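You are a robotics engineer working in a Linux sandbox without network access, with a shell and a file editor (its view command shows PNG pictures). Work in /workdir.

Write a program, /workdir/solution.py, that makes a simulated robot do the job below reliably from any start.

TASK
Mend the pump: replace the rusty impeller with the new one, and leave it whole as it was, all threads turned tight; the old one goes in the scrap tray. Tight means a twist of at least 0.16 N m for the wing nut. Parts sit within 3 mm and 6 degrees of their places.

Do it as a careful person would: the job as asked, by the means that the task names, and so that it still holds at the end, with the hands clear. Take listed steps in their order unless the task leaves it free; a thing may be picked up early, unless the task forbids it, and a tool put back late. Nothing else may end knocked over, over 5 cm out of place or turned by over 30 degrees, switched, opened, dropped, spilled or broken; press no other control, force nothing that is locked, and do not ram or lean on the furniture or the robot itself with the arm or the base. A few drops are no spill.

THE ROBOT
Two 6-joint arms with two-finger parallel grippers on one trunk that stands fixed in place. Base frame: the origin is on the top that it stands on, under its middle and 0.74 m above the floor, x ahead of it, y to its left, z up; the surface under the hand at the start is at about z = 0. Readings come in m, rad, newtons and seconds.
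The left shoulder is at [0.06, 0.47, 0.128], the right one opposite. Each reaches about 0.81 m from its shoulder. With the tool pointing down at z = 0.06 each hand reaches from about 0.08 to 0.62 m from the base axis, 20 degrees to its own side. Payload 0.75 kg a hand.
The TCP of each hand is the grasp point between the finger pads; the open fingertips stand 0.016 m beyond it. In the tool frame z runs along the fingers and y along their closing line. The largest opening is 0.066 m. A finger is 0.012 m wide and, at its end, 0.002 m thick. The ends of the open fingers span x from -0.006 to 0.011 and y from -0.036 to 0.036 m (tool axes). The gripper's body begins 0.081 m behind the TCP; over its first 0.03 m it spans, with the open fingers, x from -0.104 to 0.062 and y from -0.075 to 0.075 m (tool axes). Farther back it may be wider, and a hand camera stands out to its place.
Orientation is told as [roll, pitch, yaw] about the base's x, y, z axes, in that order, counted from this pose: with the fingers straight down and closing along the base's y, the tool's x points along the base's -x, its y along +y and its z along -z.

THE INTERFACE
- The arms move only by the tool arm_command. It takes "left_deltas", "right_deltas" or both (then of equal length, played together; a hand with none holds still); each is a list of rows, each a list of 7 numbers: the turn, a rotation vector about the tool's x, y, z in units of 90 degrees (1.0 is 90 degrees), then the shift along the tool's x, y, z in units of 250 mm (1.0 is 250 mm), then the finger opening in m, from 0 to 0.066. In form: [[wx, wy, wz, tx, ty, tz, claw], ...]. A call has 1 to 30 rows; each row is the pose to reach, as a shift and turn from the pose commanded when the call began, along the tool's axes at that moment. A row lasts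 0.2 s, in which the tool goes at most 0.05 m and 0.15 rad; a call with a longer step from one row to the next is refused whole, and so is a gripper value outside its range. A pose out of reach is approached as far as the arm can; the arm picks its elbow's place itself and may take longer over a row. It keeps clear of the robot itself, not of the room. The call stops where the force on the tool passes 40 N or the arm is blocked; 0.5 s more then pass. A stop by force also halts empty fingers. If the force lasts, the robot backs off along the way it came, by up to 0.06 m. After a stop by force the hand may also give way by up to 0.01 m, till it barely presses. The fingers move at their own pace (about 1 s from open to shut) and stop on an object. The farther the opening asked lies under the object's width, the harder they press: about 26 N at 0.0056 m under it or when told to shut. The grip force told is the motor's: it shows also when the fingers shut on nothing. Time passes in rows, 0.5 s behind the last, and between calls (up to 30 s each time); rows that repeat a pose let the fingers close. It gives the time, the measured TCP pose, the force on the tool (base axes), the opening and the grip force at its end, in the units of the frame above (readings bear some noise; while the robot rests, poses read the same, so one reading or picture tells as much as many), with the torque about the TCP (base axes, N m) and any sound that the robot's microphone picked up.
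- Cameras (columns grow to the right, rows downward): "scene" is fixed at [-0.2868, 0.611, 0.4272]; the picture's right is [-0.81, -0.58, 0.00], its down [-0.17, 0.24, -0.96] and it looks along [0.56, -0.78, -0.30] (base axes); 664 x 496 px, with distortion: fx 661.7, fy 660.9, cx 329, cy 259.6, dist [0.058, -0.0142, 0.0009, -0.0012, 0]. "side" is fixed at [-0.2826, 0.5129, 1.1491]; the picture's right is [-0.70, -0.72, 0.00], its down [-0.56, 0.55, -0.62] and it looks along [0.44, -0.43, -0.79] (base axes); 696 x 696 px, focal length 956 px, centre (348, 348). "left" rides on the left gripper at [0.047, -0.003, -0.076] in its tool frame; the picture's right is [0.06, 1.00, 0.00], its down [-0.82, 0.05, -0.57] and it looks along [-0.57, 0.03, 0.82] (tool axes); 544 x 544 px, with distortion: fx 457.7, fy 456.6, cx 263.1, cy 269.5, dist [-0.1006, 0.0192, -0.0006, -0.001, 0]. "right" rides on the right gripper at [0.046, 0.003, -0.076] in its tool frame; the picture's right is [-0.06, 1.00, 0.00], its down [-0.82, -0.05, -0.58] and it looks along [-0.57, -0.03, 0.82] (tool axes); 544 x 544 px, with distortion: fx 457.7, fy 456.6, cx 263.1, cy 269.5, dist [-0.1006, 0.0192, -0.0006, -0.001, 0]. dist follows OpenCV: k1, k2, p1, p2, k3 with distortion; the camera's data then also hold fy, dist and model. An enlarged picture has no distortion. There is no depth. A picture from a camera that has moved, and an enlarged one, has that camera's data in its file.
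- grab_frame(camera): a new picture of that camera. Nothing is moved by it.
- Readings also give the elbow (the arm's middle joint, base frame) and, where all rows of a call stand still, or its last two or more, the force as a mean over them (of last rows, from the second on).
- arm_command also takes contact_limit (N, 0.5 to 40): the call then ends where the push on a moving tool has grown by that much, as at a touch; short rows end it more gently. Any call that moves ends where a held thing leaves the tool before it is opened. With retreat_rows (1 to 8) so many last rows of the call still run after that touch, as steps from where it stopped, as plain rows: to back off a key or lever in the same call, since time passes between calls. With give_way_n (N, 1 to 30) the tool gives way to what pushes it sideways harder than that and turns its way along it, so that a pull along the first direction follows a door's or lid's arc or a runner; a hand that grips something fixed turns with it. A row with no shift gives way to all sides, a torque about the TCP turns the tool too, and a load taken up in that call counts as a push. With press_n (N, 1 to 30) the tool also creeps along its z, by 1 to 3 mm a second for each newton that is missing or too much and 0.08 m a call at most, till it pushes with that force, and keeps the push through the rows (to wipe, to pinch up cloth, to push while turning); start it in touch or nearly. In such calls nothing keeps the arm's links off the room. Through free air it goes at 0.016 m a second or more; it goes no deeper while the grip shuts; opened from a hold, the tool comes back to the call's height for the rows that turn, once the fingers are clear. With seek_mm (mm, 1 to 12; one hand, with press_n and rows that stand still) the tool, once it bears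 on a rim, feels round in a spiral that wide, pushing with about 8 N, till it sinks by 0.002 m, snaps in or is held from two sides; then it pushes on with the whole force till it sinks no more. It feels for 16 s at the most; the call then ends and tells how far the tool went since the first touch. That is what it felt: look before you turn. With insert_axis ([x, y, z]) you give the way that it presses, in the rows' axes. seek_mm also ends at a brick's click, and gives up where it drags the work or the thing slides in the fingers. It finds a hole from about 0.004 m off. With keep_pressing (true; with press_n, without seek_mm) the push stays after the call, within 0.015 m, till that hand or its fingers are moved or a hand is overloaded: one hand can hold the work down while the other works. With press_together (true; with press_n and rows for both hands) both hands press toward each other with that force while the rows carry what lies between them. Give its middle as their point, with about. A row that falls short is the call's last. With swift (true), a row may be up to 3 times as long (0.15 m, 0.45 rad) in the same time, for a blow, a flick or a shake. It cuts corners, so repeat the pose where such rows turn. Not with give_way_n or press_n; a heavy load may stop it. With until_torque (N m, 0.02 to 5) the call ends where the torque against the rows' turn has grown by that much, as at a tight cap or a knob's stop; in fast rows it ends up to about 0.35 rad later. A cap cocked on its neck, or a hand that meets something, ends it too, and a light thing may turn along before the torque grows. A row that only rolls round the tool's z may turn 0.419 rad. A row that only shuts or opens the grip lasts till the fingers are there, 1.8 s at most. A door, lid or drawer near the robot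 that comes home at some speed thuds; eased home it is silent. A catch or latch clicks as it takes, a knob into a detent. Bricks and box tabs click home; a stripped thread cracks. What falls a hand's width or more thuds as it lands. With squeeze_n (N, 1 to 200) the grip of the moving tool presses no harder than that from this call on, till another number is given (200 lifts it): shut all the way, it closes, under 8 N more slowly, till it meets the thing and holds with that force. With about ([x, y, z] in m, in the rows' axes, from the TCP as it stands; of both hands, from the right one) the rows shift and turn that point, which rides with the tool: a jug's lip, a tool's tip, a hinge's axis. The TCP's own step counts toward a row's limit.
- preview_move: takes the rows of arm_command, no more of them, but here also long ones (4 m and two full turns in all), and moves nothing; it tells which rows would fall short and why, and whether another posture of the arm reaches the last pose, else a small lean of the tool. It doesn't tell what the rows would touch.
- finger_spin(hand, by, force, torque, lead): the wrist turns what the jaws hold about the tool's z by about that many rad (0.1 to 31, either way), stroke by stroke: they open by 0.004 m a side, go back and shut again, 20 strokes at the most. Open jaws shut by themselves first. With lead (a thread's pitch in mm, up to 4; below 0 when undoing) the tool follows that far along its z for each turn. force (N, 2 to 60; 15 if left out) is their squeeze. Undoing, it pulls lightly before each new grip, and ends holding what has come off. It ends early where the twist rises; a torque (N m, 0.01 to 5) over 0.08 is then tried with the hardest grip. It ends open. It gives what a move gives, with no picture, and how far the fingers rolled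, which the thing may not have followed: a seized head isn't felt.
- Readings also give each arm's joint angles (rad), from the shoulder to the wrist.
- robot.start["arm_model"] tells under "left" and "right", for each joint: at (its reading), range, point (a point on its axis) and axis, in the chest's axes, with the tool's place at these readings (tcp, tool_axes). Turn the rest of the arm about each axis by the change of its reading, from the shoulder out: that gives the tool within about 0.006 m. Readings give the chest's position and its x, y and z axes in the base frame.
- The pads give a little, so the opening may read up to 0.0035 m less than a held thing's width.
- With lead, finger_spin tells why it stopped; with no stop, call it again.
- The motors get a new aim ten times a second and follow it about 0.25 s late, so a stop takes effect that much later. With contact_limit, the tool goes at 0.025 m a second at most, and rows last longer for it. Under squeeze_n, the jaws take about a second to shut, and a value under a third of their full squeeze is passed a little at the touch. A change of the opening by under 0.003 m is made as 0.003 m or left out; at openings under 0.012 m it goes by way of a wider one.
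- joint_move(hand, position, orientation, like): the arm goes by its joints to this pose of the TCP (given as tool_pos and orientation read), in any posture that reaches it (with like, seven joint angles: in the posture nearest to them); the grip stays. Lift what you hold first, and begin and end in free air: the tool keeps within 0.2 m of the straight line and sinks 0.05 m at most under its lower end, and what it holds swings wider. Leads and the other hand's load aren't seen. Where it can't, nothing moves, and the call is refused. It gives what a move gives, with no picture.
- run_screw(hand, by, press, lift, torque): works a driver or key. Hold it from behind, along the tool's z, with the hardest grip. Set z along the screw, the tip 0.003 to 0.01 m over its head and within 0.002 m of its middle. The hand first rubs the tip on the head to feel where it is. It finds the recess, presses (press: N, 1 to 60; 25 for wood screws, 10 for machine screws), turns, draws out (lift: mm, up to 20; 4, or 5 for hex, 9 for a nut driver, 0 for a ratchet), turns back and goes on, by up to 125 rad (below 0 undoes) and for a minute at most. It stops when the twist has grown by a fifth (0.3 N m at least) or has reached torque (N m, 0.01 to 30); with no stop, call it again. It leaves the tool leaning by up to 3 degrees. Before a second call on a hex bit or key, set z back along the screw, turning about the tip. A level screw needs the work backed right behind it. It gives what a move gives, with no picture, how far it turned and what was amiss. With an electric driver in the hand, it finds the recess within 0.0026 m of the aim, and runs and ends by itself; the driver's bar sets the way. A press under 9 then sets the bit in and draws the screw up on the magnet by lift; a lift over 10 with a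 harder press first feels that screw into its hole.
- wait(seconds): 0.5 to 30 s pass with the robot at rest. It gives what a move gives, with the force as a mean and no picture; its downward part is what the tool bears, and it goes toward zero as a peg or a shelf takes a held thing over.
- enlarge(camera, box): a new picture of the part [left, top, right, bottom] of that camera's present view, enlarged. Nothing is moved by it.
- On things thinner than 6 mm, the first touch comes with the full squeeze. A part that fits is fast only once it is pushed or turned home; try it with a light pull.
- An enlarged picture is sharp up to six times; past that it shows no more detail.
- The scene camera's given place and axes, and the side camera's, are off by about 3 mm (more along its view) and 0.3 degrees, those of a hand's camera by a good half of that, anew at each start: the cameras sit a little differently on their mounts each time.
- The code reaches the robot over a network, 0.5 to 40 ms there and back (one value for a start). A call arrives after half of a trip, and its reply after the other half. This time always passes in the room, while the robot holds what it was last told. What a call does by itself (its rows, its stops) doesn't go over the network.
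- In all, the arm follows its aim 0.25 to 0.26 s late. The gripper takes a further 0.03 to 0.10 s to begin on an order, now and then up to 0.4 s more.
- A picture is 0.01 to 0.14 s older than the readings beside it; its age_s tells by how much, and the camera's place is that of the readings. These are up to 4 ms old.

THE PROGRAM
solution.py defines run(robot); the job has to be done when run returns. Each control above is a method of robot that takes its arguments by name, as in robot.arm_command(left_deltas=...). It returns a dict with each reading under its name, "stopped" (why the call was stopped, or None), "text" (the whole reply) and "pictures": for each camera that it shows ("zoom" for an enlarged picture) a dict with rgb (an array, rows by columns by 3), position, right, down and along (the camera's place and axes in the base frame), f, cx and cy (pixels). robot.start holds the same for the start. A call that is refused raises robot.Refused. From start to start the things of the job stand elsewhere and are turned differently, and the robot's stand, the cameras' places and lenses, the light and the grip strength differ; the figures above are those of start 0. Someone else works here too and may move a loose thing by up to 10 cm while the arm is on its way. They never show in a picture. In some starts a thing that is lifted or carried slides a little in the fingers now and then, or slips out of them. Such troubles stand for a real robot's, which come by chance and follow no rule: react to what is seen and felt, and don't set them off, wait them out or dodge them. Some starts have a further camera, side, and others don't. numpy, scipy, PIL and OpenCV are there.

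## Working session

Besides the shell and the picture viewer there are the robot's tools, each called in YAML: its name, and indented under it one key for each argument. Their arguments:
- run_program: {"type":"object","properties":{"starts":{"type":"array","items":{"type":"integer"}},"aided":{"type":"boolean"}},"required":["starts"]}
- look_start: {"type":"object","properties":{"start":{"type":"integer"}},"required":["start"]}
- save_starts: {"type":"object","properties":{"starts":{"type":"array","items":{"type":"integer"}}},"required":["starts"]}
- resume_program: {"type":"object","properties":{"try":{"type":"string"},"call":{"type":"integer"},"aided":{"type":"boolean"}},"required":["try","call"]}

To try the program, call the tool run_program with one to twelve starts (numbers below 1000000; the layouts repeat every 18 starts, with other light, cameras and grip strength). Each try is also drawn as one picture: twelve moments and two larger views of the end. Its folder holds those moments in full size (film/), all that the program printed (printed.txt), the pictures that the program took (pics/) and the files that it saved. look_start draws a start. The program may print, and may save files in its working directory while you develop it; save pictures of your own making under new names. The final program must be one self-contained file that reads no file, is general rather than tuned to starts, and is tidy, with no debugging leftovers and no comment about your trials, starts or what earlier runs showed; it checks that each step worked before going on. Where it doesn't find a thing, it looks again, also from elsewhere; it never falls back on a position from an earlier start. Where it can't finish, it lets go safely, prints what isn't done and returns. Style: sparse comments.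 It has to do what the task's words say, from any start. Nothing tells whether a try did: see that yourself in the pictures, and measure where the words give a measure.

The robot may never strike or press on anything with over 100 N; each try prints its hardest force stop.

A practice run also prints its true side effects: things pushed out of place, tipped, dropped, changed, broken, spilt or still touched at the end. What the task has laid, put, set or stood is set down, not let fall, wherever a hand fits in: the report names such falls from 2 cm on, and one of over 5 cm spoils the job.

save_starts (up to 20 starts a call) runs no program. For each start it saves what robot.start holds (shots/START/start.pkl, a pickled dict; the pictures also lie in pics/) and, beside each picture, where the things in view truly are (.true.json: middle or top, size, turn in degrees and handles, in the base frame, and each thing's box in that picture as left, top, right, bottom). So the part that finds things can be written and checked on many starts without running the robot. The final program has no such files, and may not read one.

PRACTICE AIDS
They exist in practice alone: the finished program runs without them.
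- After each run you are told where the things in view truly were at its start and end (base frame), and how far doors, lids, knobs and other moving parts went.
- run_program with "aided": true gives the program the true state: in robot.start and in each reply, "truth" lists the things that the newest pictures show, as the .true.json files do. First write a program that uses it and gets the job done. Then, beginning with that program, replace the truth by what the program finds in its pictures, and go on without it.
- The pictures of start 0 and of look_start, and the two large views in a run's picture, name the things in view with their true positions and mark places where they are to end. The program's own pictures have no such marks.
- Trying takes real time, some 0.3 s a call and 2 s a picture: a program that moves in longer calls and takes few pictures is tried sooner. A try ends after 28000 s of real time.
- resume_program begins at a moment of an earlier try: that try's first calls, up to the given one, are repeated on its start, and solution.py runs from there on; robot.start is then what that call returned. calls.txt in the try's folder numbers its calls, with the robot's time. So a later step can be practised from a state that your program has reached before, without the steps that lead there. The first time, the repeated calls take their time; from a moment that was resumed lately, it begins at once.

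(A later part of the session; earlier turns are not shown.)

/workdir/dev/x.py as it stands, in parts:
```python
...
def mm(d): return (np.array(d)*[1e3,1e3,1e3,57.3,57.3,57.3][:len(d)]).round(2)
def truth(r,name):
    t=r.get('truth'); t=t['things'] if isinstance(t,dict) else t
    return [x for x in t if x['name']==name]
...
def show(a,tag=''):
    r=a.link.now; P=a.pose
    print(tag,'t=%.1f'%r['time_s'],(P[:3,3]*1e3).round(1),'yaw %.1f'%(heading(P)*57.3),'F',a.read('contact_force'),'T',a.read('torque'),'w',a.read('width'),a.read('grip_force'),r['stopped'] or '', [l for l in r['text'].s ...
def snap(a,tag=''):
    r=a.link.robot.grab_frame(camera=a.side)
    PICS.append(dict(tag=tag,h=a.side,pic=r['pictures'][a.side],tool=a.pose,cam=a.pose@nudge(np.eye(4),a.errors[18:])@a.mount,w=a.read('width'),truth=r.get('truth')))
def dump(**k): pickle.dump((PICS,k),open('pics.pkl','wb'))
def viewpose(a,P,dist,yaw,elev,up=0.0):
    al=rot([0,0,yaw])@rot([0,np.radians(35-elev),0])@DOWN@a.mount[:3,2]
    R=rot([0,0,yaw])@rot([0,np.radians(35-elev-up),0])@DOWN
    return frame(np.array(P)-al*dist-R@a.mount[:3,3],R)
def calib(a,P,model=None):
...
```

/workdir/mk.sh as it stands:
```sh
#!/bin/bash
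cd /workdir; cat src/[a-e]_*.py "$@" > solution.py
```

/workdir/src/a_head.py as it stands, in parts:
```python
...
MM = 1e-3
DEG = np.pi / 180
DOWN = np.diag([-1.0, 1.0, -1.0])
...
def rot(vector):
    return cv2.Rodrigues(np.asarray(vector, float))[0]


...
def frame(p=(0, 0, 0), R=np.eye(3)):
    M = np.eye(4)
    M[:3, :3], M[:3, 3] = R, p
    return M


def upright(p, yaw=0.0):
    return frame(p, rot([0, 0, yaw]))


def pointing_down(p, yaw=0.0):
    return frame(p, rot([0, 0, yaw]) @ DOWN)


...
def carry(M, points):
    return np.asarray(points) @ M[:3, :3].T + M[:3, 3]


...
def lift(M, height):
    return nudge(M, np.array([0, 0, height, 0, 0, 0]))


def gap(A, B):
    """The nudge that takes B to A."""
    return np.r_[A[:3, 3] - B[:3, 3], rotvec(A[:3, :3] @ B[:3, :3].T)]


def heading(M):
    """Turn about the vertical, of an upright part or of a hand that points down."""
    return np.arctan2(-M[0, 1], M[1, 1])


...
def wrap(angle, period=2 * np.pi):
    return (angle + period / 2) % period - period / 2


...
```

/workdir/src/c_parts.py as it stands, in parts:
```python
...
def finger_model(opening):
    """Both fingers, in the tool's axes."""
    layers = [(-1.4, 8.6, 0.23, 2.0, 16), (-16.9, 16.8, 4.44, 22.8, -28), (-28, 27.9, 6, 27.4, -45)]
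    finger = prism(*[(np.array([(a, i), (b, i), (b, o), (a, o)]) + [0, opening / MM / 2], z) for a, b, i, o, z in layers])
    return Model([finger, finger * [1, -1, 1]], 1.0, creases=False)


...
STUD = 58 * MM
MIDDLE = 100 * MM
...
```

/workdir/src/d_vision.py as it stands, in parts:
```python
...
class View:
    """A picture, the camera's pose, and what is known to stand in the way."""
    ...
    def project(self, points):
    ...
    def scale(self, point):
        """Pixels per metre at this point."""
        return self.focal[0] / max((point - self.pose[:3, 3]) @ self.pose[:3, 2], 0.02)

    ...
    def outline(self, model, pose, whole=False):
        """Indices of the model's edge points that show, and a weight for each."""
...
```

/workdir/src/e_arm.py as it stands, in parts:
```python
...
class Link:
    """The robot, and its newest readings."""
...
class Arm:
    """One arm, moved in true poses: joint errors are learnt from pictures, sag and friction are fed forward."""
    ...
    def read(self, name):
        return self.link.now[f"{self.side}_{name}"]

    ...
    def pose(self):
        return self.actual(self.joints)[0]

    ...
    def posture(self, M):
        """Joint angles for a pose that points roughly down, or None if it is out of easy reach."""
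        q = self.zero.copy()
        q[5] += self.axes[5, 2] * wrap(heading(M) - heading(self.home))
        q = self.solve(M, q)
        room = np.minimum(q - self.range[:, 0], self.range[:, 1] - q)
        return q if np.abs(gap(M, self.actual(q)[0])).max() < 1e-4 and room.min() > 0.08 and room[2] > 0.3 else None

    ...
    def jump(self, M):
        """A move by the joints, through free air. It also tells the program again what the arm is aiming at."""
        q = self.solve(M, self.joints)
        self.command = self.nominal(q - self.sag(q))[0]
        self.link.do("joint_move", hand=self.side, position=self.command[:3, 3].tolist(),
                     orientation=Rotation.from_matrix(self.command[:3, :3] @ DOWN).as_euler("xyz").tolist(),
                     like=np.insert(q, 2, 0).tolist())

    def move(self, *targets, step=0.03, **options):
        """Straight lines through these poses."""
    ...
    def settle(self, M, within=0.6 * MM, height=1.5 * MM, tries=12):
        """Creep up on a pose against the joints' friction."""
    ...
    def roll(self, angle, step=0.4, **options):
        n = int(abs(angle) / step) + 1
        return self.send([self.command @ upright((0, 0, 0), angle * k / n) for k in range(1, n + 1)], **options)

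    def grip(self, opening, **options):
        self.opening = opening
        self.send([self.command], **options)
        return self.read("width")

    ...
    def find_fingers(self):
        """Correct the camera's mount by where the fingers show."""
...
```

View /workdir/runs/013_start0/film.png

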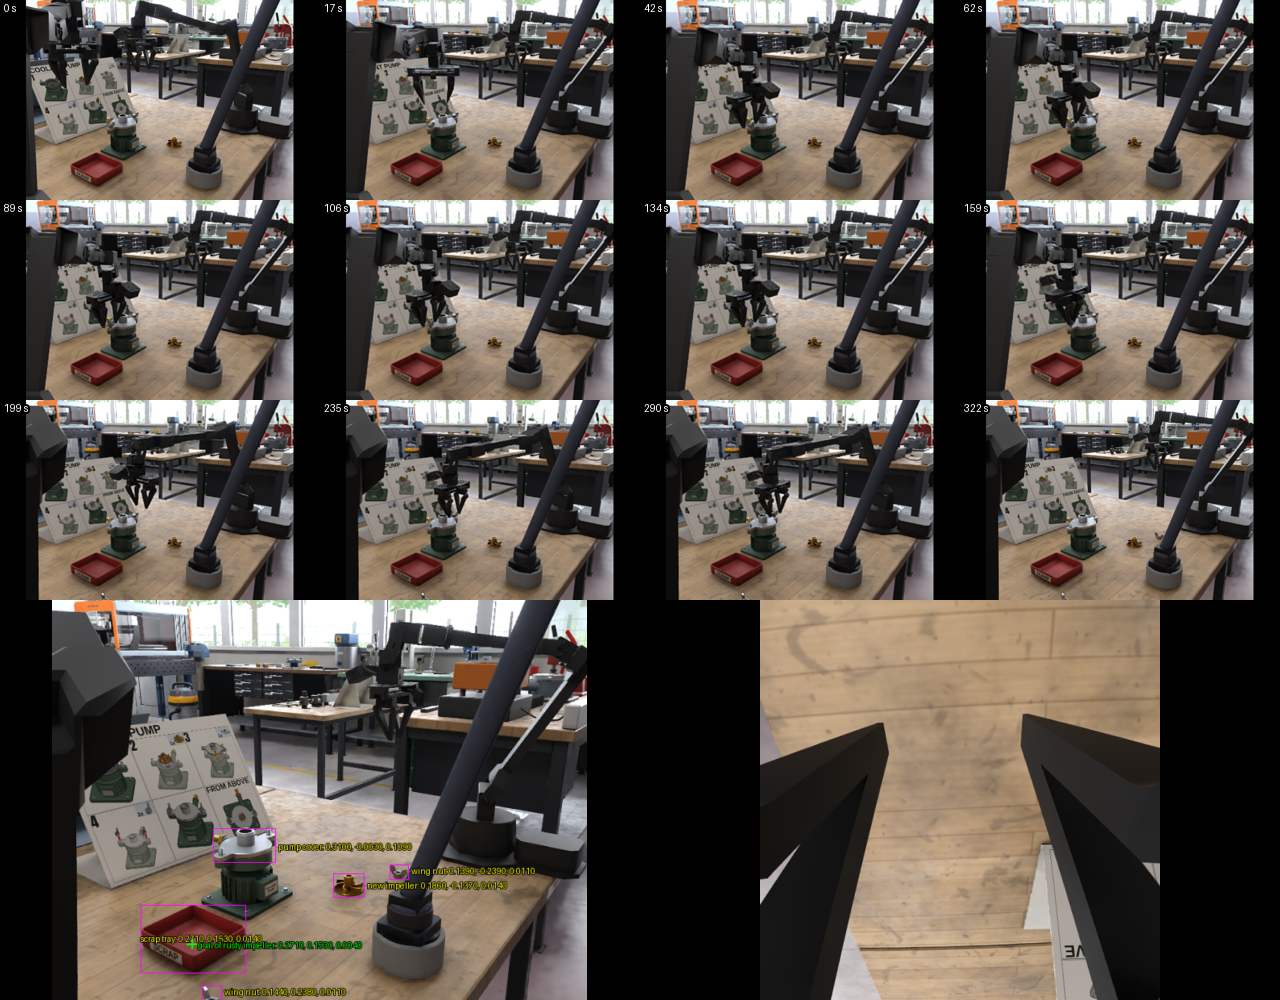

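```bash
cd /workdir; cat > dev/e2.py <<'EOF'
def unscrew(a,N):
    yaw=wrap(heading(N),np.pi)
    G=pointing_down(N[:3,3]+[0,0,0.018],yaw)
    a.grip(0.05); a.move(lift(G,0.045)); a.settle(lift(G,0.045),1*MM); a.move(G,step=0.01); print('settled',a.settle(G),mm(gap(a.pose,G)))
    if a.side=='left': a.roll(np.pi)
    for i in range(20):
        a.grip(0); a.roll(-np.pi)
        if i>=11:
            M=a.pose; a.move(lift(M,0.008),step=0.003); dz=a.pose[2,3]-M[2,3]; show(a,' pull %.1f'%(dz*1e3))
            if dz>0.005: break
            a.move(M)
        a.grip(0.05); a.roll(np.pi); G=lift(G,0.000625); a.settle(frame(G[:3,3],G[:3,:3]@rot([0,0,np.pi*(a.side=='left')])),1*MM,tries=3)
    a.move(lift(a.pose,0.02)); snap(a,'nut held')
def views(a,P,tag,specs):
    for d,yaw,el,up in specs:
        M=viewpose(a,P,d,yaw,el,up)
        if a.posture(M) is None: print('skip',tag,d,yaw,el); continue
        a.move(M); snap(a,tag)
def run(robot):
    link=Link(robot); L,R=Arm(link,'left'),Arm(link,'right')
    c=truth(robot.start,'pump cover')[0]['centre']; P=upright([c[0],c[1],MIDDLE])
    N=truth(robot.start,'new impeller')[0]; T=truth(robot.start,'scrap tray')[0]
    park={L:pointing_down([0.25,0.40,0.25]),R:pointing_down([0.25,-0.40,0.25])}
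    for a in (L,R):
        a.jump(park[a]); a.grip(0); a.grip(0.04); m=a.mount; f=a.find_fingers(); print('fingers',f.score,mm(gap(a.mount,m))); a.grip(0.066)
    for a,sg in ((L,1),(R,-1)):
        calib(a,P)
        unscrew(a,upright([c[0],c[1]+sg*STUD,0.102]))
        a.move(lift(a.pose,0.02))
        S=pointing_down([0.10,sg*0.26,0.018],0); a.move(lift(S,0.15),lift(S,0.02)); a.settle(lift(S,0.01),2*MM); a.move(lift(S,-0.000),step=0.004); show(a,'down'); a.grip(0.04); a.move(lift(S,0.04)); snap(a,'nut down')
        a.move(lift(S,0.2),park[a]); a.grip(0.066)
    a=R
    SP=[(0.17,0,15,10),(0.17,0,35,5),(0.17,1.2,20,10),(0.17,1.57,40,5),(0.17,-0.9,15,10),(0.19,0.6,5,10),(0.2,2.2,35,0)]
    views(a,P[:3,3],'covered',SP)
    G=pointing_down([c[0],c[1],0.121],0); a.move(lift(G,0.06)); a.grip(0.055); a.settle(lift(G,0.03),1*MM); a.move(G,step=0.01); a.settle(G); print('cover width',a.grip(0)); show(a); snap(a,'cover gripped')
    for k in range(1,5): a.move(lift(G,0.008*k),step=0.004); show(a,'lift'); snap(a,'cover held')
    a.move(lift(G,0.08))
    for p,h in ((0.0,0.06),(0.0,0.04),(0.0,0.02)):
        pass
    S=pointing_down([0.24,-0.27,0.029],0); a.move(lift(S,0.17)); 
    robot.enlarge(camera='scene',box=[250,60,550,360])
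    a.move(lift(S,0.03)); a.settle(lift(S,0.01),2*MM); a.move(S,step=0.004); show(a,'down'); a.grip(0.055); a.move(lift(S,0.05)); a.grip(0.066)
    views(a,[0.24,-0.27,0.01],'cover down',[(0.2,0,15,10),(0.19,1.2,30,5),(0.2,-0.8,45,0),(0.2,0.5,60,0)])
    a.move(lift(S,0.17))
    views(a,P[:3,3],'open',SP)
    G=pointing_down([c[0],c[1],0.114],0); a.move(lift(G,0.06)); a.grip(0.035); a.settle(lift(G,0.03),1*MM); a.move(G,step=0.01); a.settle(G); print('imp width',a.grip(0)); show(a); snap(a,'imp gripped')
    for k in range(1,6): a.move(lift(G,0.008*k),step=0.004); show(a,'lift'); snap(a,'imp held')
    S=pointing_down([0.35,-0.17,0.034],0); a.move(lift(S,0.13),lift(S,0.03)); a.settle(lift(S,0.01),2*MM); a.move(S,step=0.004); show(a,'down'); a.grip(0.04); a.move(lift(S,0.05)); a.grip(0.066)
    views(a,[0.35,-0.17,0.015],'rusty',[(0.16,0,15,10),(0.16,1.2,20,5),(0.16,0.5,45,0)])
    a.move(lift(S,0.17))
    views(a,P[:3,3]-[0,0,0.01],'empty',SP)
    a.move(pointing_down([0.2,-0.2,0.22]))
    views(a,N['centre'],'new',[(0.15,0,10,12),(0.15,0,35,5),(0.15,1.2,15,10),(0.16,1.57,45,0),(0.15,2.2,30,0),(0.17,0.8,60,0)])
    a.move(lift(a.pose,0.1),park[a])
    L.move(pointing_down([0.2,0.25,0.22]))
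    views(L,T['centre'],'tray',[(0.22,0,15,5),(0.22,-1.2,30,0),(0.22,-0.5,45,0),(0.22,0.6,20,5)])
    L.move(lift(L.pose,0.1),park[L])
    for x in (L,R): x.link=None
    dump(arms=[dict(x.__dict__) for x in (L,R)],start=robot.start)
EOF
./mk.sh dev/x.py dev/e2.py
```

```text
(no output)
```

run_program:
  starts: [0]
  aided: true

```text
start 0: the program ran to its end; ended at 454 s after 346 calls; force stops 0; side effects: none; picture: runs/014_start0/film.png
truly, at the start (base frame, m): new impeller middle [0.186, -0.137, 0.014], turned 3.0 degrees; pump cover middle [0.31, -0.003, 0.109], turned -90.0 degrees; wing nut middle [0.31, 0.055, 0.113], turned -90.0 degrees; wing nut middle [0.31, -0.061, 0.113], turned -90.0 degrees; rusty impeller middle [0.31, -0.003, 0.094], turned -90.0 degrees; scrap top [0.271, 0.153, 0.004], turned 179.0 degrees; scrap tray middle [0.271, 0.153, 0.014], turned 179.0 degrees; pump leaflet middle [0.614, -0.097, 0.133], turned -93.0 degrees
truly, at the end (base frame, m): new impeller middle [0.186, -0.137, 0.014], turned 3.0 degrees; pump cover middle [0.24, -0.269, 0.017], turned -90.0 degrees; wing nut middle [0.103, 0.261, 0.011], turned 78.0 degrees; wing nut middle [0.101, -0.26, 0.011], turned 94.0 degrees; rusty impeller middle [0.31, -0.003, 0.094], turned -90.0 degrees; scrap top [0.271, 0.153, 0.004], turned 179.0 degrees; scrap tray middle [0.271, 0.153, 0.014], turned 179.0 degrees
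 -3.72] move err [1.4  0.9  2.6  0.23 0.11 0.11]
cal 1 score 0.40 share 1.00 [ 0.64 -0.95 -0.12 -0.08 -0.16 -0.05] move err [ 0.41  0.61  0.28  0.11 -0.12 -0.12]
cal 2 score 0.47 share 0.64 [-0.38  0.54  0.29 -0.41 -0.15  0.06] move err [ 0.54  0.31  2.99  0.21 -0.17  0.11]
cal 3 score 0.42 share 0.62 [-0.17 -0.16 -0.1  -0.25 -0.14  0.04] move err [ 0.72 -0.21  0.29 -0.02 -0.21 -0.24]
cal 4 score 0.35 share 0.92 [ 0.28 -0.23 -0.17  0.39  0.09  0.12] move err [ 0.46  0.34  0.22  0.08 -0.1  -0.2 ]
[ -3.6   2.5  -6.8  23.8  -7.9 -68.7   0.   -4.7   8.4  -8.7  -4.3  -0.   -1.1  -2.2  -0.8   0.5   0.1  -5.1  -0.6   0.1   0.   -1.3  -0.6  -0.2]
settled True [ 0.03  0.44  1.34  0.2  -0.06 -0.18]
 pull 9.3 t=267.4 [311.6 -60.1 135.6] yaw 179.6 F [0.7, 0.4, -1.7] T [0.11, 0.03, 0.06] w 0.0155 26.1  
down t=278.2 [  99.8 -259.1   17.4] yaw 0.0 F [0.0, -0.6, 4.6] T [-0.08, 0.04, -0.09] w 0.0155 26.1  
skip covered 0.19 0.6 5
cover width 0.0291
 t=325.0 [309.8  -3.6 121.9] yaw -0.0 F [-2.6, -5.8, -0.6] T [0.17, -0.06, -0.01] w 0.0291 25.8  
lift t=325.9 [309.6  -3.3 127.1] yaw -0.1 F [-3.7, -7.0, -4.3] T [0.04, -0.07, -0.02] w 0.0291 26.1  
lift t=327.1 [309.8  -3.4 133.5] yaw -0.0 F [-1.7, -2.9, -2.2] T [-0.03, 0.05, -0.02] w 0.0291 26.0  
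lift t=328.3 [309.2  -3.4 144.1] yaw 0.0 F [-5.0, -7.5, -3.4] T [0.01, -0.06, -0.04] w 0.0291 26.3  
lift t=329.4 [309.2  -3.5 153.5] yaw -0.1 F [-5.2, -8.1, -4.0] T [0.03, -0.08, -0.05] w 0.0291 26.4  
down t=336.4 [ 240.4 -268.6   31.3] yaw -0.2 F [-1.8, -1.0, 13.5] T [-0.17, 0.15, -0.11] w 0.0291 25.7  
skip open 0.19 0.6 5
imp width 0.017
 t=379.1 [309.8  -3.  112.6] yaw 0.0 F [-0.1, 0.4, 0.2] T [0.11, -0.02, 0.05] w 0.017 26.5  
lift t=380.3 [309.2  -3.2 115.2] yaw 0.1 F [-3.8, -5.9, -18.3] T [0.13, -0.08, -0.05] w 0.017 25.9  
lift t=382.0 [310.   -2.8 131.7] yaw 0.2 F [0.1, 0.5, -1.5] T [0.06, -0.01, 0.01] w 0.0 20.5 stopped in row 4 (right hand): the held thing left the tool; the commanded pose is now the measured one 
lift t=383.1 [309.7  -4.6 134.1] yaw 0.1 F [-2.7, -5.9, -1.7] T [0.02, -0.07, 0.01] w 0.0 20.2 stopped in row 1 (right hand): the held thing left the tool; the commanded pose is now the measured one 
lift t=384.3 [309.4  -2.9 144.3] yaw 0.1 F [-4.6, -8.3, -1.3] T [0.03, -0.03, -0.01] w 0.0 19.9  
lift t=385.4 [310.1  -2.4 152.5] yaw 0.2 F [-4.1, -7.0, -2.4] T [0.09, 0.05, 0.0] w 0.0 20.0  
down t=391.3 [ 350.4 -170.4   31.1] yaw 0.1 F [0.6, -0.4, 1.2] T [-0.02, 0.06, -0.04] w 0.0 20.6  
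skip empty 0.19 0.6 5
```

```bash
cd /workdir; grep -v '^cal' runs/014_start0/printed.txt
```

```text
fingers 0.47396525099530085 [ 1.34  1.05 -2.63 -0.   -0.    0.  ]
fingers 0.5728861962167694 [-1.38  0.02  0.23 -0.    0.    0.  ]
[ -0.9   6.8  -3.7 -29.   37.6 -46.5   0.   -0.6   5.1  -1.3   2.4  -0.    1.6  -3.    0.2   0.2   0.2   1.1  -0.3   0.1  -0.   -0.8  -1.    0.2]
settled True [ 0.19 -0.48  0.61 -0.2  -0.07 -0.05]
 pull 1.2 t=133.9 [308.6  55.3 130.7] yaw -1.0 F [-0.8, 1.7, -19.3] T [-0.28, -0.17, 0.06] w 0.0158 25.4  
 pull 8.1 t=143.9 [309.2  55.7 134.9] yaw -0.8 F [0.0, 0.2, -2.8] T [-0.06, -0.07, 0.05] w 0.0158 25.7  
down t=150.8 [100.3 258.3  18.3] yaw -0.1 F [0.7, -0.6, 3.3] T [0.11, -0.06, -0.04] w 0.0158 25.8  
[ -3.6   2.5  -6.8  23.8  -7.9 -68.7   0.   -4.7   8.4  -8.7  -4.3  -0.   -1.1  -2.2  -0.8   0.5   0.1  -5.1  -0.6   0.1   0.   -1.3  -0.6  -0.2]
settled True [ 0.03  0.44  1.34  0.2  -0.06 -0.18]
 pull 9.3 t=267.4 [311.6 -60.1 135.6] yaw 179.6 F [0.7, 0.4, -1.7] T [0.11, 0.03, 0.06] w 0.0155 26.1  
down t=278.2 [  99.8 -259.1   17.4] yaw 0.0 F [0.0, -0.6, 4.6] T [-0.08, 0.04, -0.09] w 0.0155 26.1  
skip covered 0.19 0.6 5
cover width 0.0291
 t=325.0 [309.8  -3.6 121.9] yaw -0.0 F [-2.6, -5.8, -0.6] T [0.17, -0.06, -0.01] w 0.0291 25.8  
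lift t=325.9 [309.6  -3.3 127.1] yaw -0.1 F [-3.7, -7.0, -4.3] T [0.04, -0.07, -0.02] w 0.0291 26.1  
lift t=327.1 [309.8  -3.4 133.5] yaw -0.0 F [-1.7, -2.9, -2.2] T [-0.03, 0.05, -0.02] w 0.0291 26.0  
lift t=328.3 [309.2  -3.4 144.1] yaw 0.0 F [-5.0, -7.5, -3.4] T [0.01, -0.06, -0.04] w 0.0291 26.3  
lift t=329.4 [309.2  -3.5 153.5] yaw -0.1 F [-5.2, -8.1, -4.0] T [0.03, -0.08, -0.05] w 0.0291 26.4  
down t=336.4 [ 240.4 -268.6   31.3] yaw -0.2 F [-1.8, -1.0, 13.5] T [-0.17, 0.15, -0.11] w 0.0291 25.7  
skip open 0.19 0.6 5
imp width 0.017
 t=379.1 [309.8  -3.  112.6] yaw 0.0 F [-0.1, 0.4, 0.2] T [0.11, -0.02, 0.05] w 0.017 26.5  
lift t=380.3 [309.2  -3.2 115.2] yaw 0.1 F [-3.8, -5.9, -18.3] T [0.13, -0.08, -0.05] w 0.017 25.9  
lift t=382.0 [310.   -2.8 131.7] yaw 0.2 F [0.1, 0.5, -1.5] T [0.06, -0.01, 0.01] w 0.0 20.5 stopped in row 4 (right hand): the held thing left the tool; the commanded pose is now the measured one 
lift t=383.1 [309.7  -4.6 134.1] yaw 0.1 F [-2.7, -5.9, -1.7] T [0.02, -0.07, 0.01] w 0.0 20.2 stopped in row 1 (right hand): the held thing left the tool; the commanded pose is now the measured one 
lift t=384.3 [309.4  -2.9 144.3] yaw 0.1 F [-4.6, -8.3, -1.3] T [0.03, -0.03, -0.01] w 0.0 19.9  
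lift t=385.4 [310.1  -2.4 152.5] yaw 0.2 F [-4.1, -7.0, -2.4] T [0.09, 0.05, 0.0] w 0.0 20.0  
down t=391.3 [ 350.4 -170.4   31.1] yaw 0.1 F [0.6, -0.4, 1.2] T [-0.02, 0.06, -0.04] w 0.0 20.6  
skip empty 0.19 0.6 5
```

```bash
cd /workdir; cat > dev/L.py <<'EOF'
import pickle,glob,time,json,sys,os
for _f in sorted(glob.glob('/workdir/src/[a-e]_*.py'))+['/workdir/dev/geo.py']: exec(open(_f).read())
np.set_printoptions(linewidth=200,suppress=True,precision=3)
def mm(d): return (np.array(d)*[1e3,1e3,1e3,57.3,57.3,57.3][:len(d)]).round(2)
def tool(r,h): return frame(r[h+'_tool_pos'],Rotation.from_euler('xyz',r[h+'_orientation']).as_matrix()@DOWN)
def overlay(view,items,s=2,box=None,gamma=1.0):
    im=cv2.resize(view.rgb[:,:,::-1],None,fx=s,fy=s,interpolation=cv2.INTER_CUBIC); im=(255*(im/255.)**gamma).astype('u1')
    for k,(m,p) in enumerate(items):
        b=view.blockers; view.blockers=[x for x in b if x[0] is not m]
        idx,w=view.outline(m,p); view.blockers=b
        for (u,v),ww in zip(view.project(carry(p,m.points[idx])),w):
            cv2.circle(im,(int(((u+.5)*s-.5)*16),int(((v+.5)*s-.5)*16)),14,[(0,0,255),(255,0,255),(0,255,0),(255,255,0)][k%4] if ww==1 else (255,80,0),-1,cv2.LINE_AA,4)
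    return im if box is None else im[box[1]*s:box[3]*s,box[0]*s:box[2]*s]
def around(view,P,half):
    u,v=view.project(np.array(P)); h=half*view.scale(np.array(P)); return [int(max(u-h,0)),int(max(v-h,0)),int(max(u+h,2*h)),int(max(v+h,2*h))]
def sheet(ims,cols,f='v/a.png',size=None):
    if size: ims=[cv2.resize(i,(size,int(size*i.shape[0]/i.shape[1])),interpolation=cv2.INTER_AREA) for i in ims]
    H=max(i.shape[0] for i in ims); W=max(i.shape[1] for i in ims)
    ims=[cv2.copyMakeBorder(i,0,H-i.shape[0],0,W-i.shape[1],0) for i in ims]
    while len(ims)%cols: ims.append(ims[0]*0)
    cv2.imwrite('/workdir/'+f,np.vstack([np.hstack(ims[i:i+cols]) for i in range(0,len(ims),cols)]))
def things(t): return t['things'] if isinstance(t,dict) else t
def load(run): return pickle.load(open(glob.glob('/workdir/runs/%s*/pics.pkl'%run)[0],'rb'))
def viewof(l):
    v=View(l['pic'],l['cam']); v.blockers=[(finger_model(l['w']),l['tool'])]; return v
EOF
python3 - <<'EOF'
exec(open('/workdir/dev/L.py').read())
L,k=load('014')
print([(i,l['tag']) for i,l in enumerate(L)])
P=[0.31,-0.003,0.095]
ims=[]
for l in L:
    if l['tag']=='open':
        v=viewof(l); ims.append(overlay(v,[],3,around(v,P,0.07),0.7))
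sheet(ims,3,size=560)
EOF
```

```text
[(0, 'nut held'), (1, 'nut down'), (2, 'nut held'), (3, 'nut down'), (4, 'covered'), (5, 'covered'), (6, 'covered'), (7, 'covered'), (8, 'covered'), (9, 'covered'), (10, 'cover gripped'), (11, 'cover held'), (12, 'cover held'), (13, 'cover held'), (14, 'cover held'), (15, 'cover down'), (16, 'cover down'), (17, 'cover down'), (18, 'cover down'), (19, 'open'), (20, 'open'), (21, 'open'), (22, 'open'), (23, 'open'), (24, 'open'), (25, 'imp gripped'), (26, 'imp held'), (27, 'imp held'), (28, 'imp held'), (29, 'imp held'), (30, 'imp held'), (31, 'rusty'), (32, 'rusty'), (33, 'rusty'), (34, 'empty'), (35, 'empty'), (36, 'empty'), (37, 'empty'), (38, 'empty'), (39, 'empty'), (40, 'new'), (41, 'new'), (42, 'new'), (43, 'new'), (44, 'new'), (45, 'new'), (46, 'tray'), (47, 'tray'), (48, 'tray'), (49, 'tray')]
```

View /workdir/v/a.png

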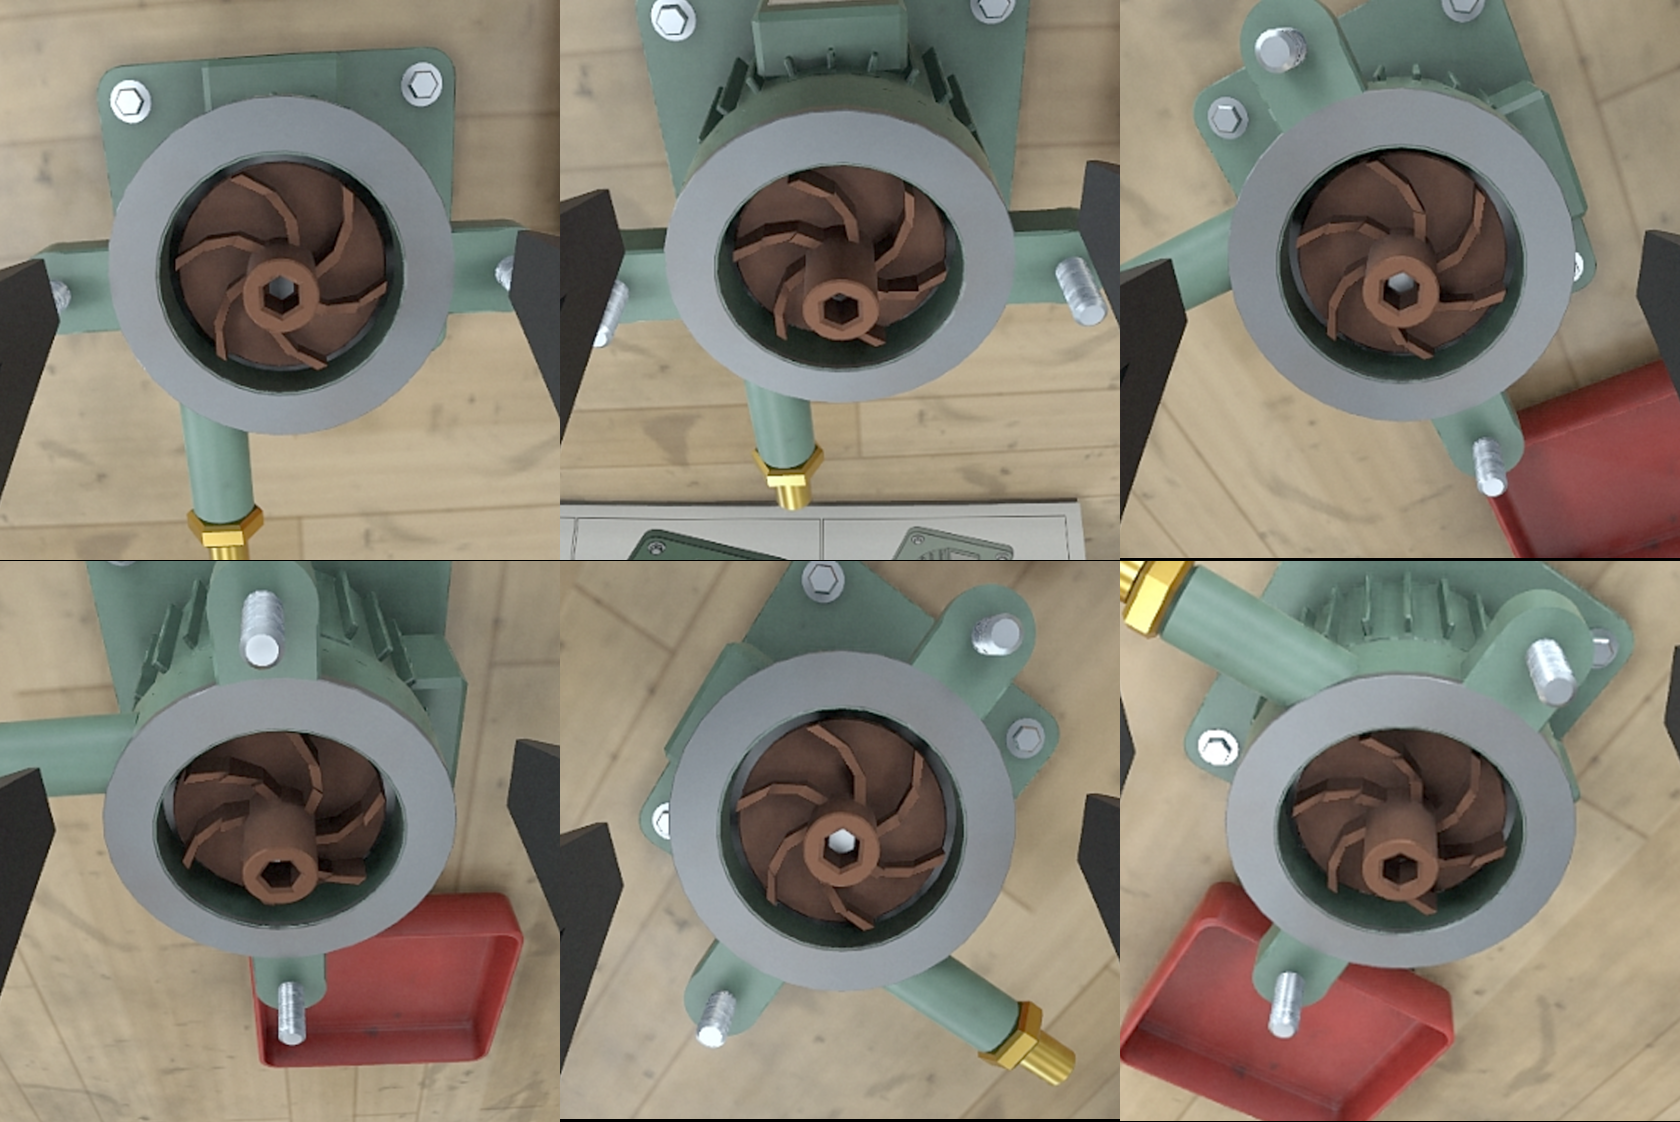

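```bash
cd /workdir; python3 - <<'EOF'
exec(open('/workdir/dev/L.py').read())
L,k=load('014')
ims=[]
for l in L:
    if l['tag']=='new':
        v=viewof(l); ims.append(overlay(v,[],4,around(v,[0.186,-0.137,0.012],0.04),0.8))
sheet(ims,3,size=480)
sheet([L[i]['pic']['rgb'][:,:,::-1] for i in (0,1,10,13,25,26,16,17)],4,'v/b.png',size=420)
EOF
```

```text
(no output)
```

View /workdir/v/a.png

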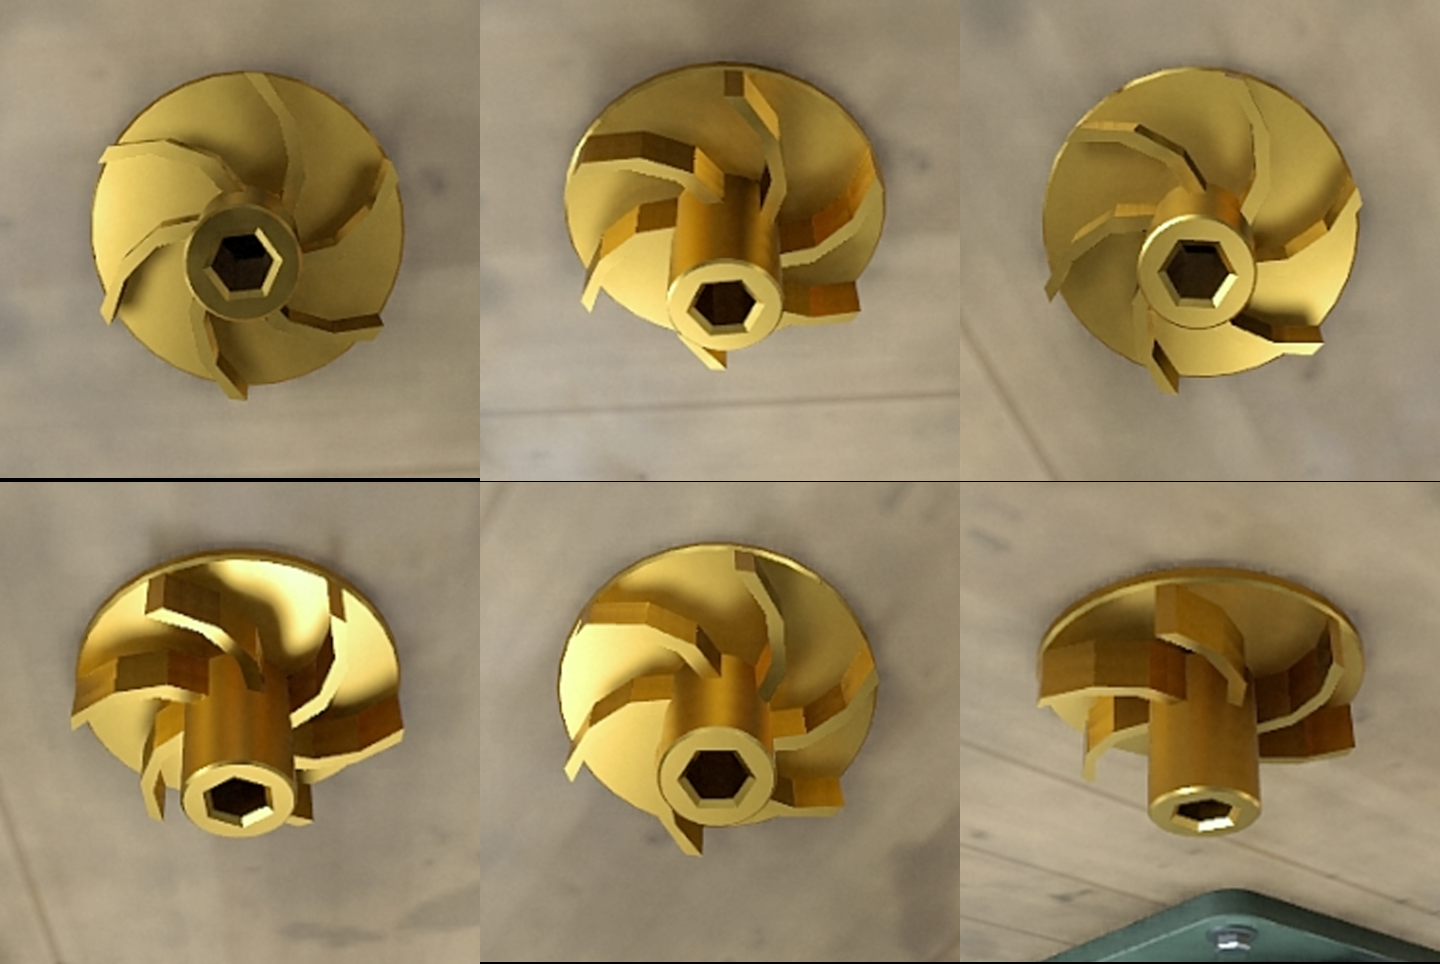

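View /workdir/v/b.png

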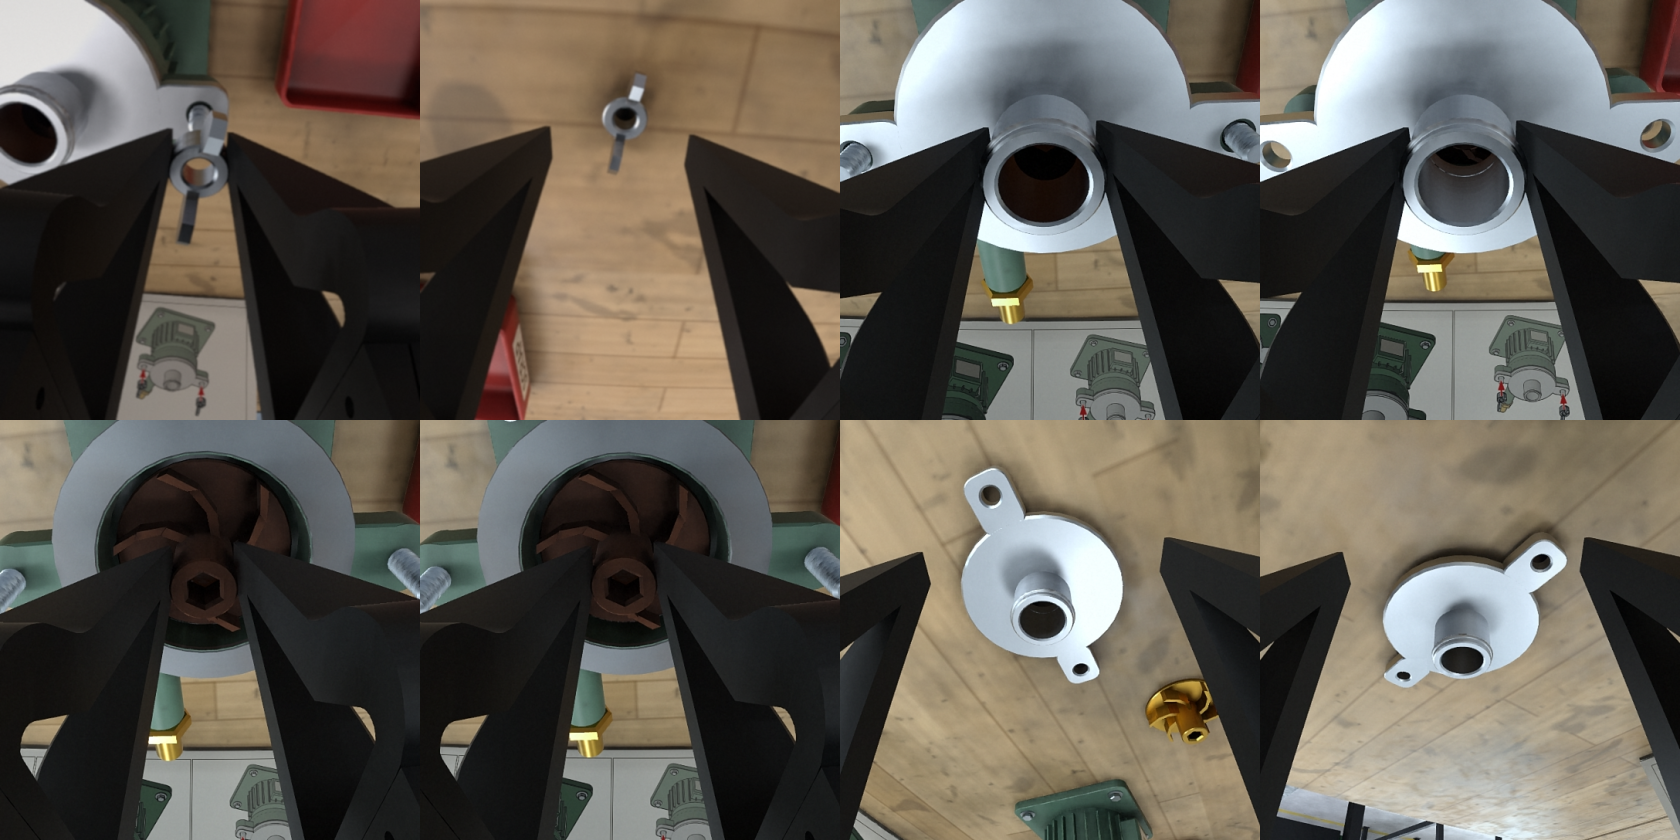

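```bash
cd /workdir; cat >> dev/L.py <<'EOF'
def rectify(v,M,half,res=0.0001,grid=0.005,gamma=0.7):
    us=np.arange(-half,half,res); uu,vv=np.meshgrid(us,-us); uv=v.project(carry(M,np.stack([uu,vv,0*uu],-1))).astype('f4')
    im=cv2.remap(v.rgb[:,:,::-1].copy(),uv[...,0],uv[...,1],cv2.INTER_CUBIC); im=(255*(im/255.)**gamma).astype('u1')
    n=int(half/grid)
    for a in range(-n,n+1):
        for b in range(-n,n+1): cv2.drawMarker(im,(int(round((a*grid+half)/res)),int(round((half-b*grid)/res))),(0,0,255) if a and b else (255,0,0),cv2.MARKER_CROSS,5)
    return im
EOF
python3 - <<'EOF'
exec(open('/workdir/dev/L.py').read())
L,k=load('014')
ims=[]
for i in (41,44,43):
    v=viewof(L[i]); ims.append(rectify(v,upright([0.186,-0.137,0.012],3*DEG),0.032,0.00011))
for i in (19,21,23):
    v=viewof(L[i]); ims.append(rectify(v,upright([0.31,-0.003,0.092],-90*DEG),0.032,0.00011))
sheet(ims,3)
EOF
```

```text
(no output)
```

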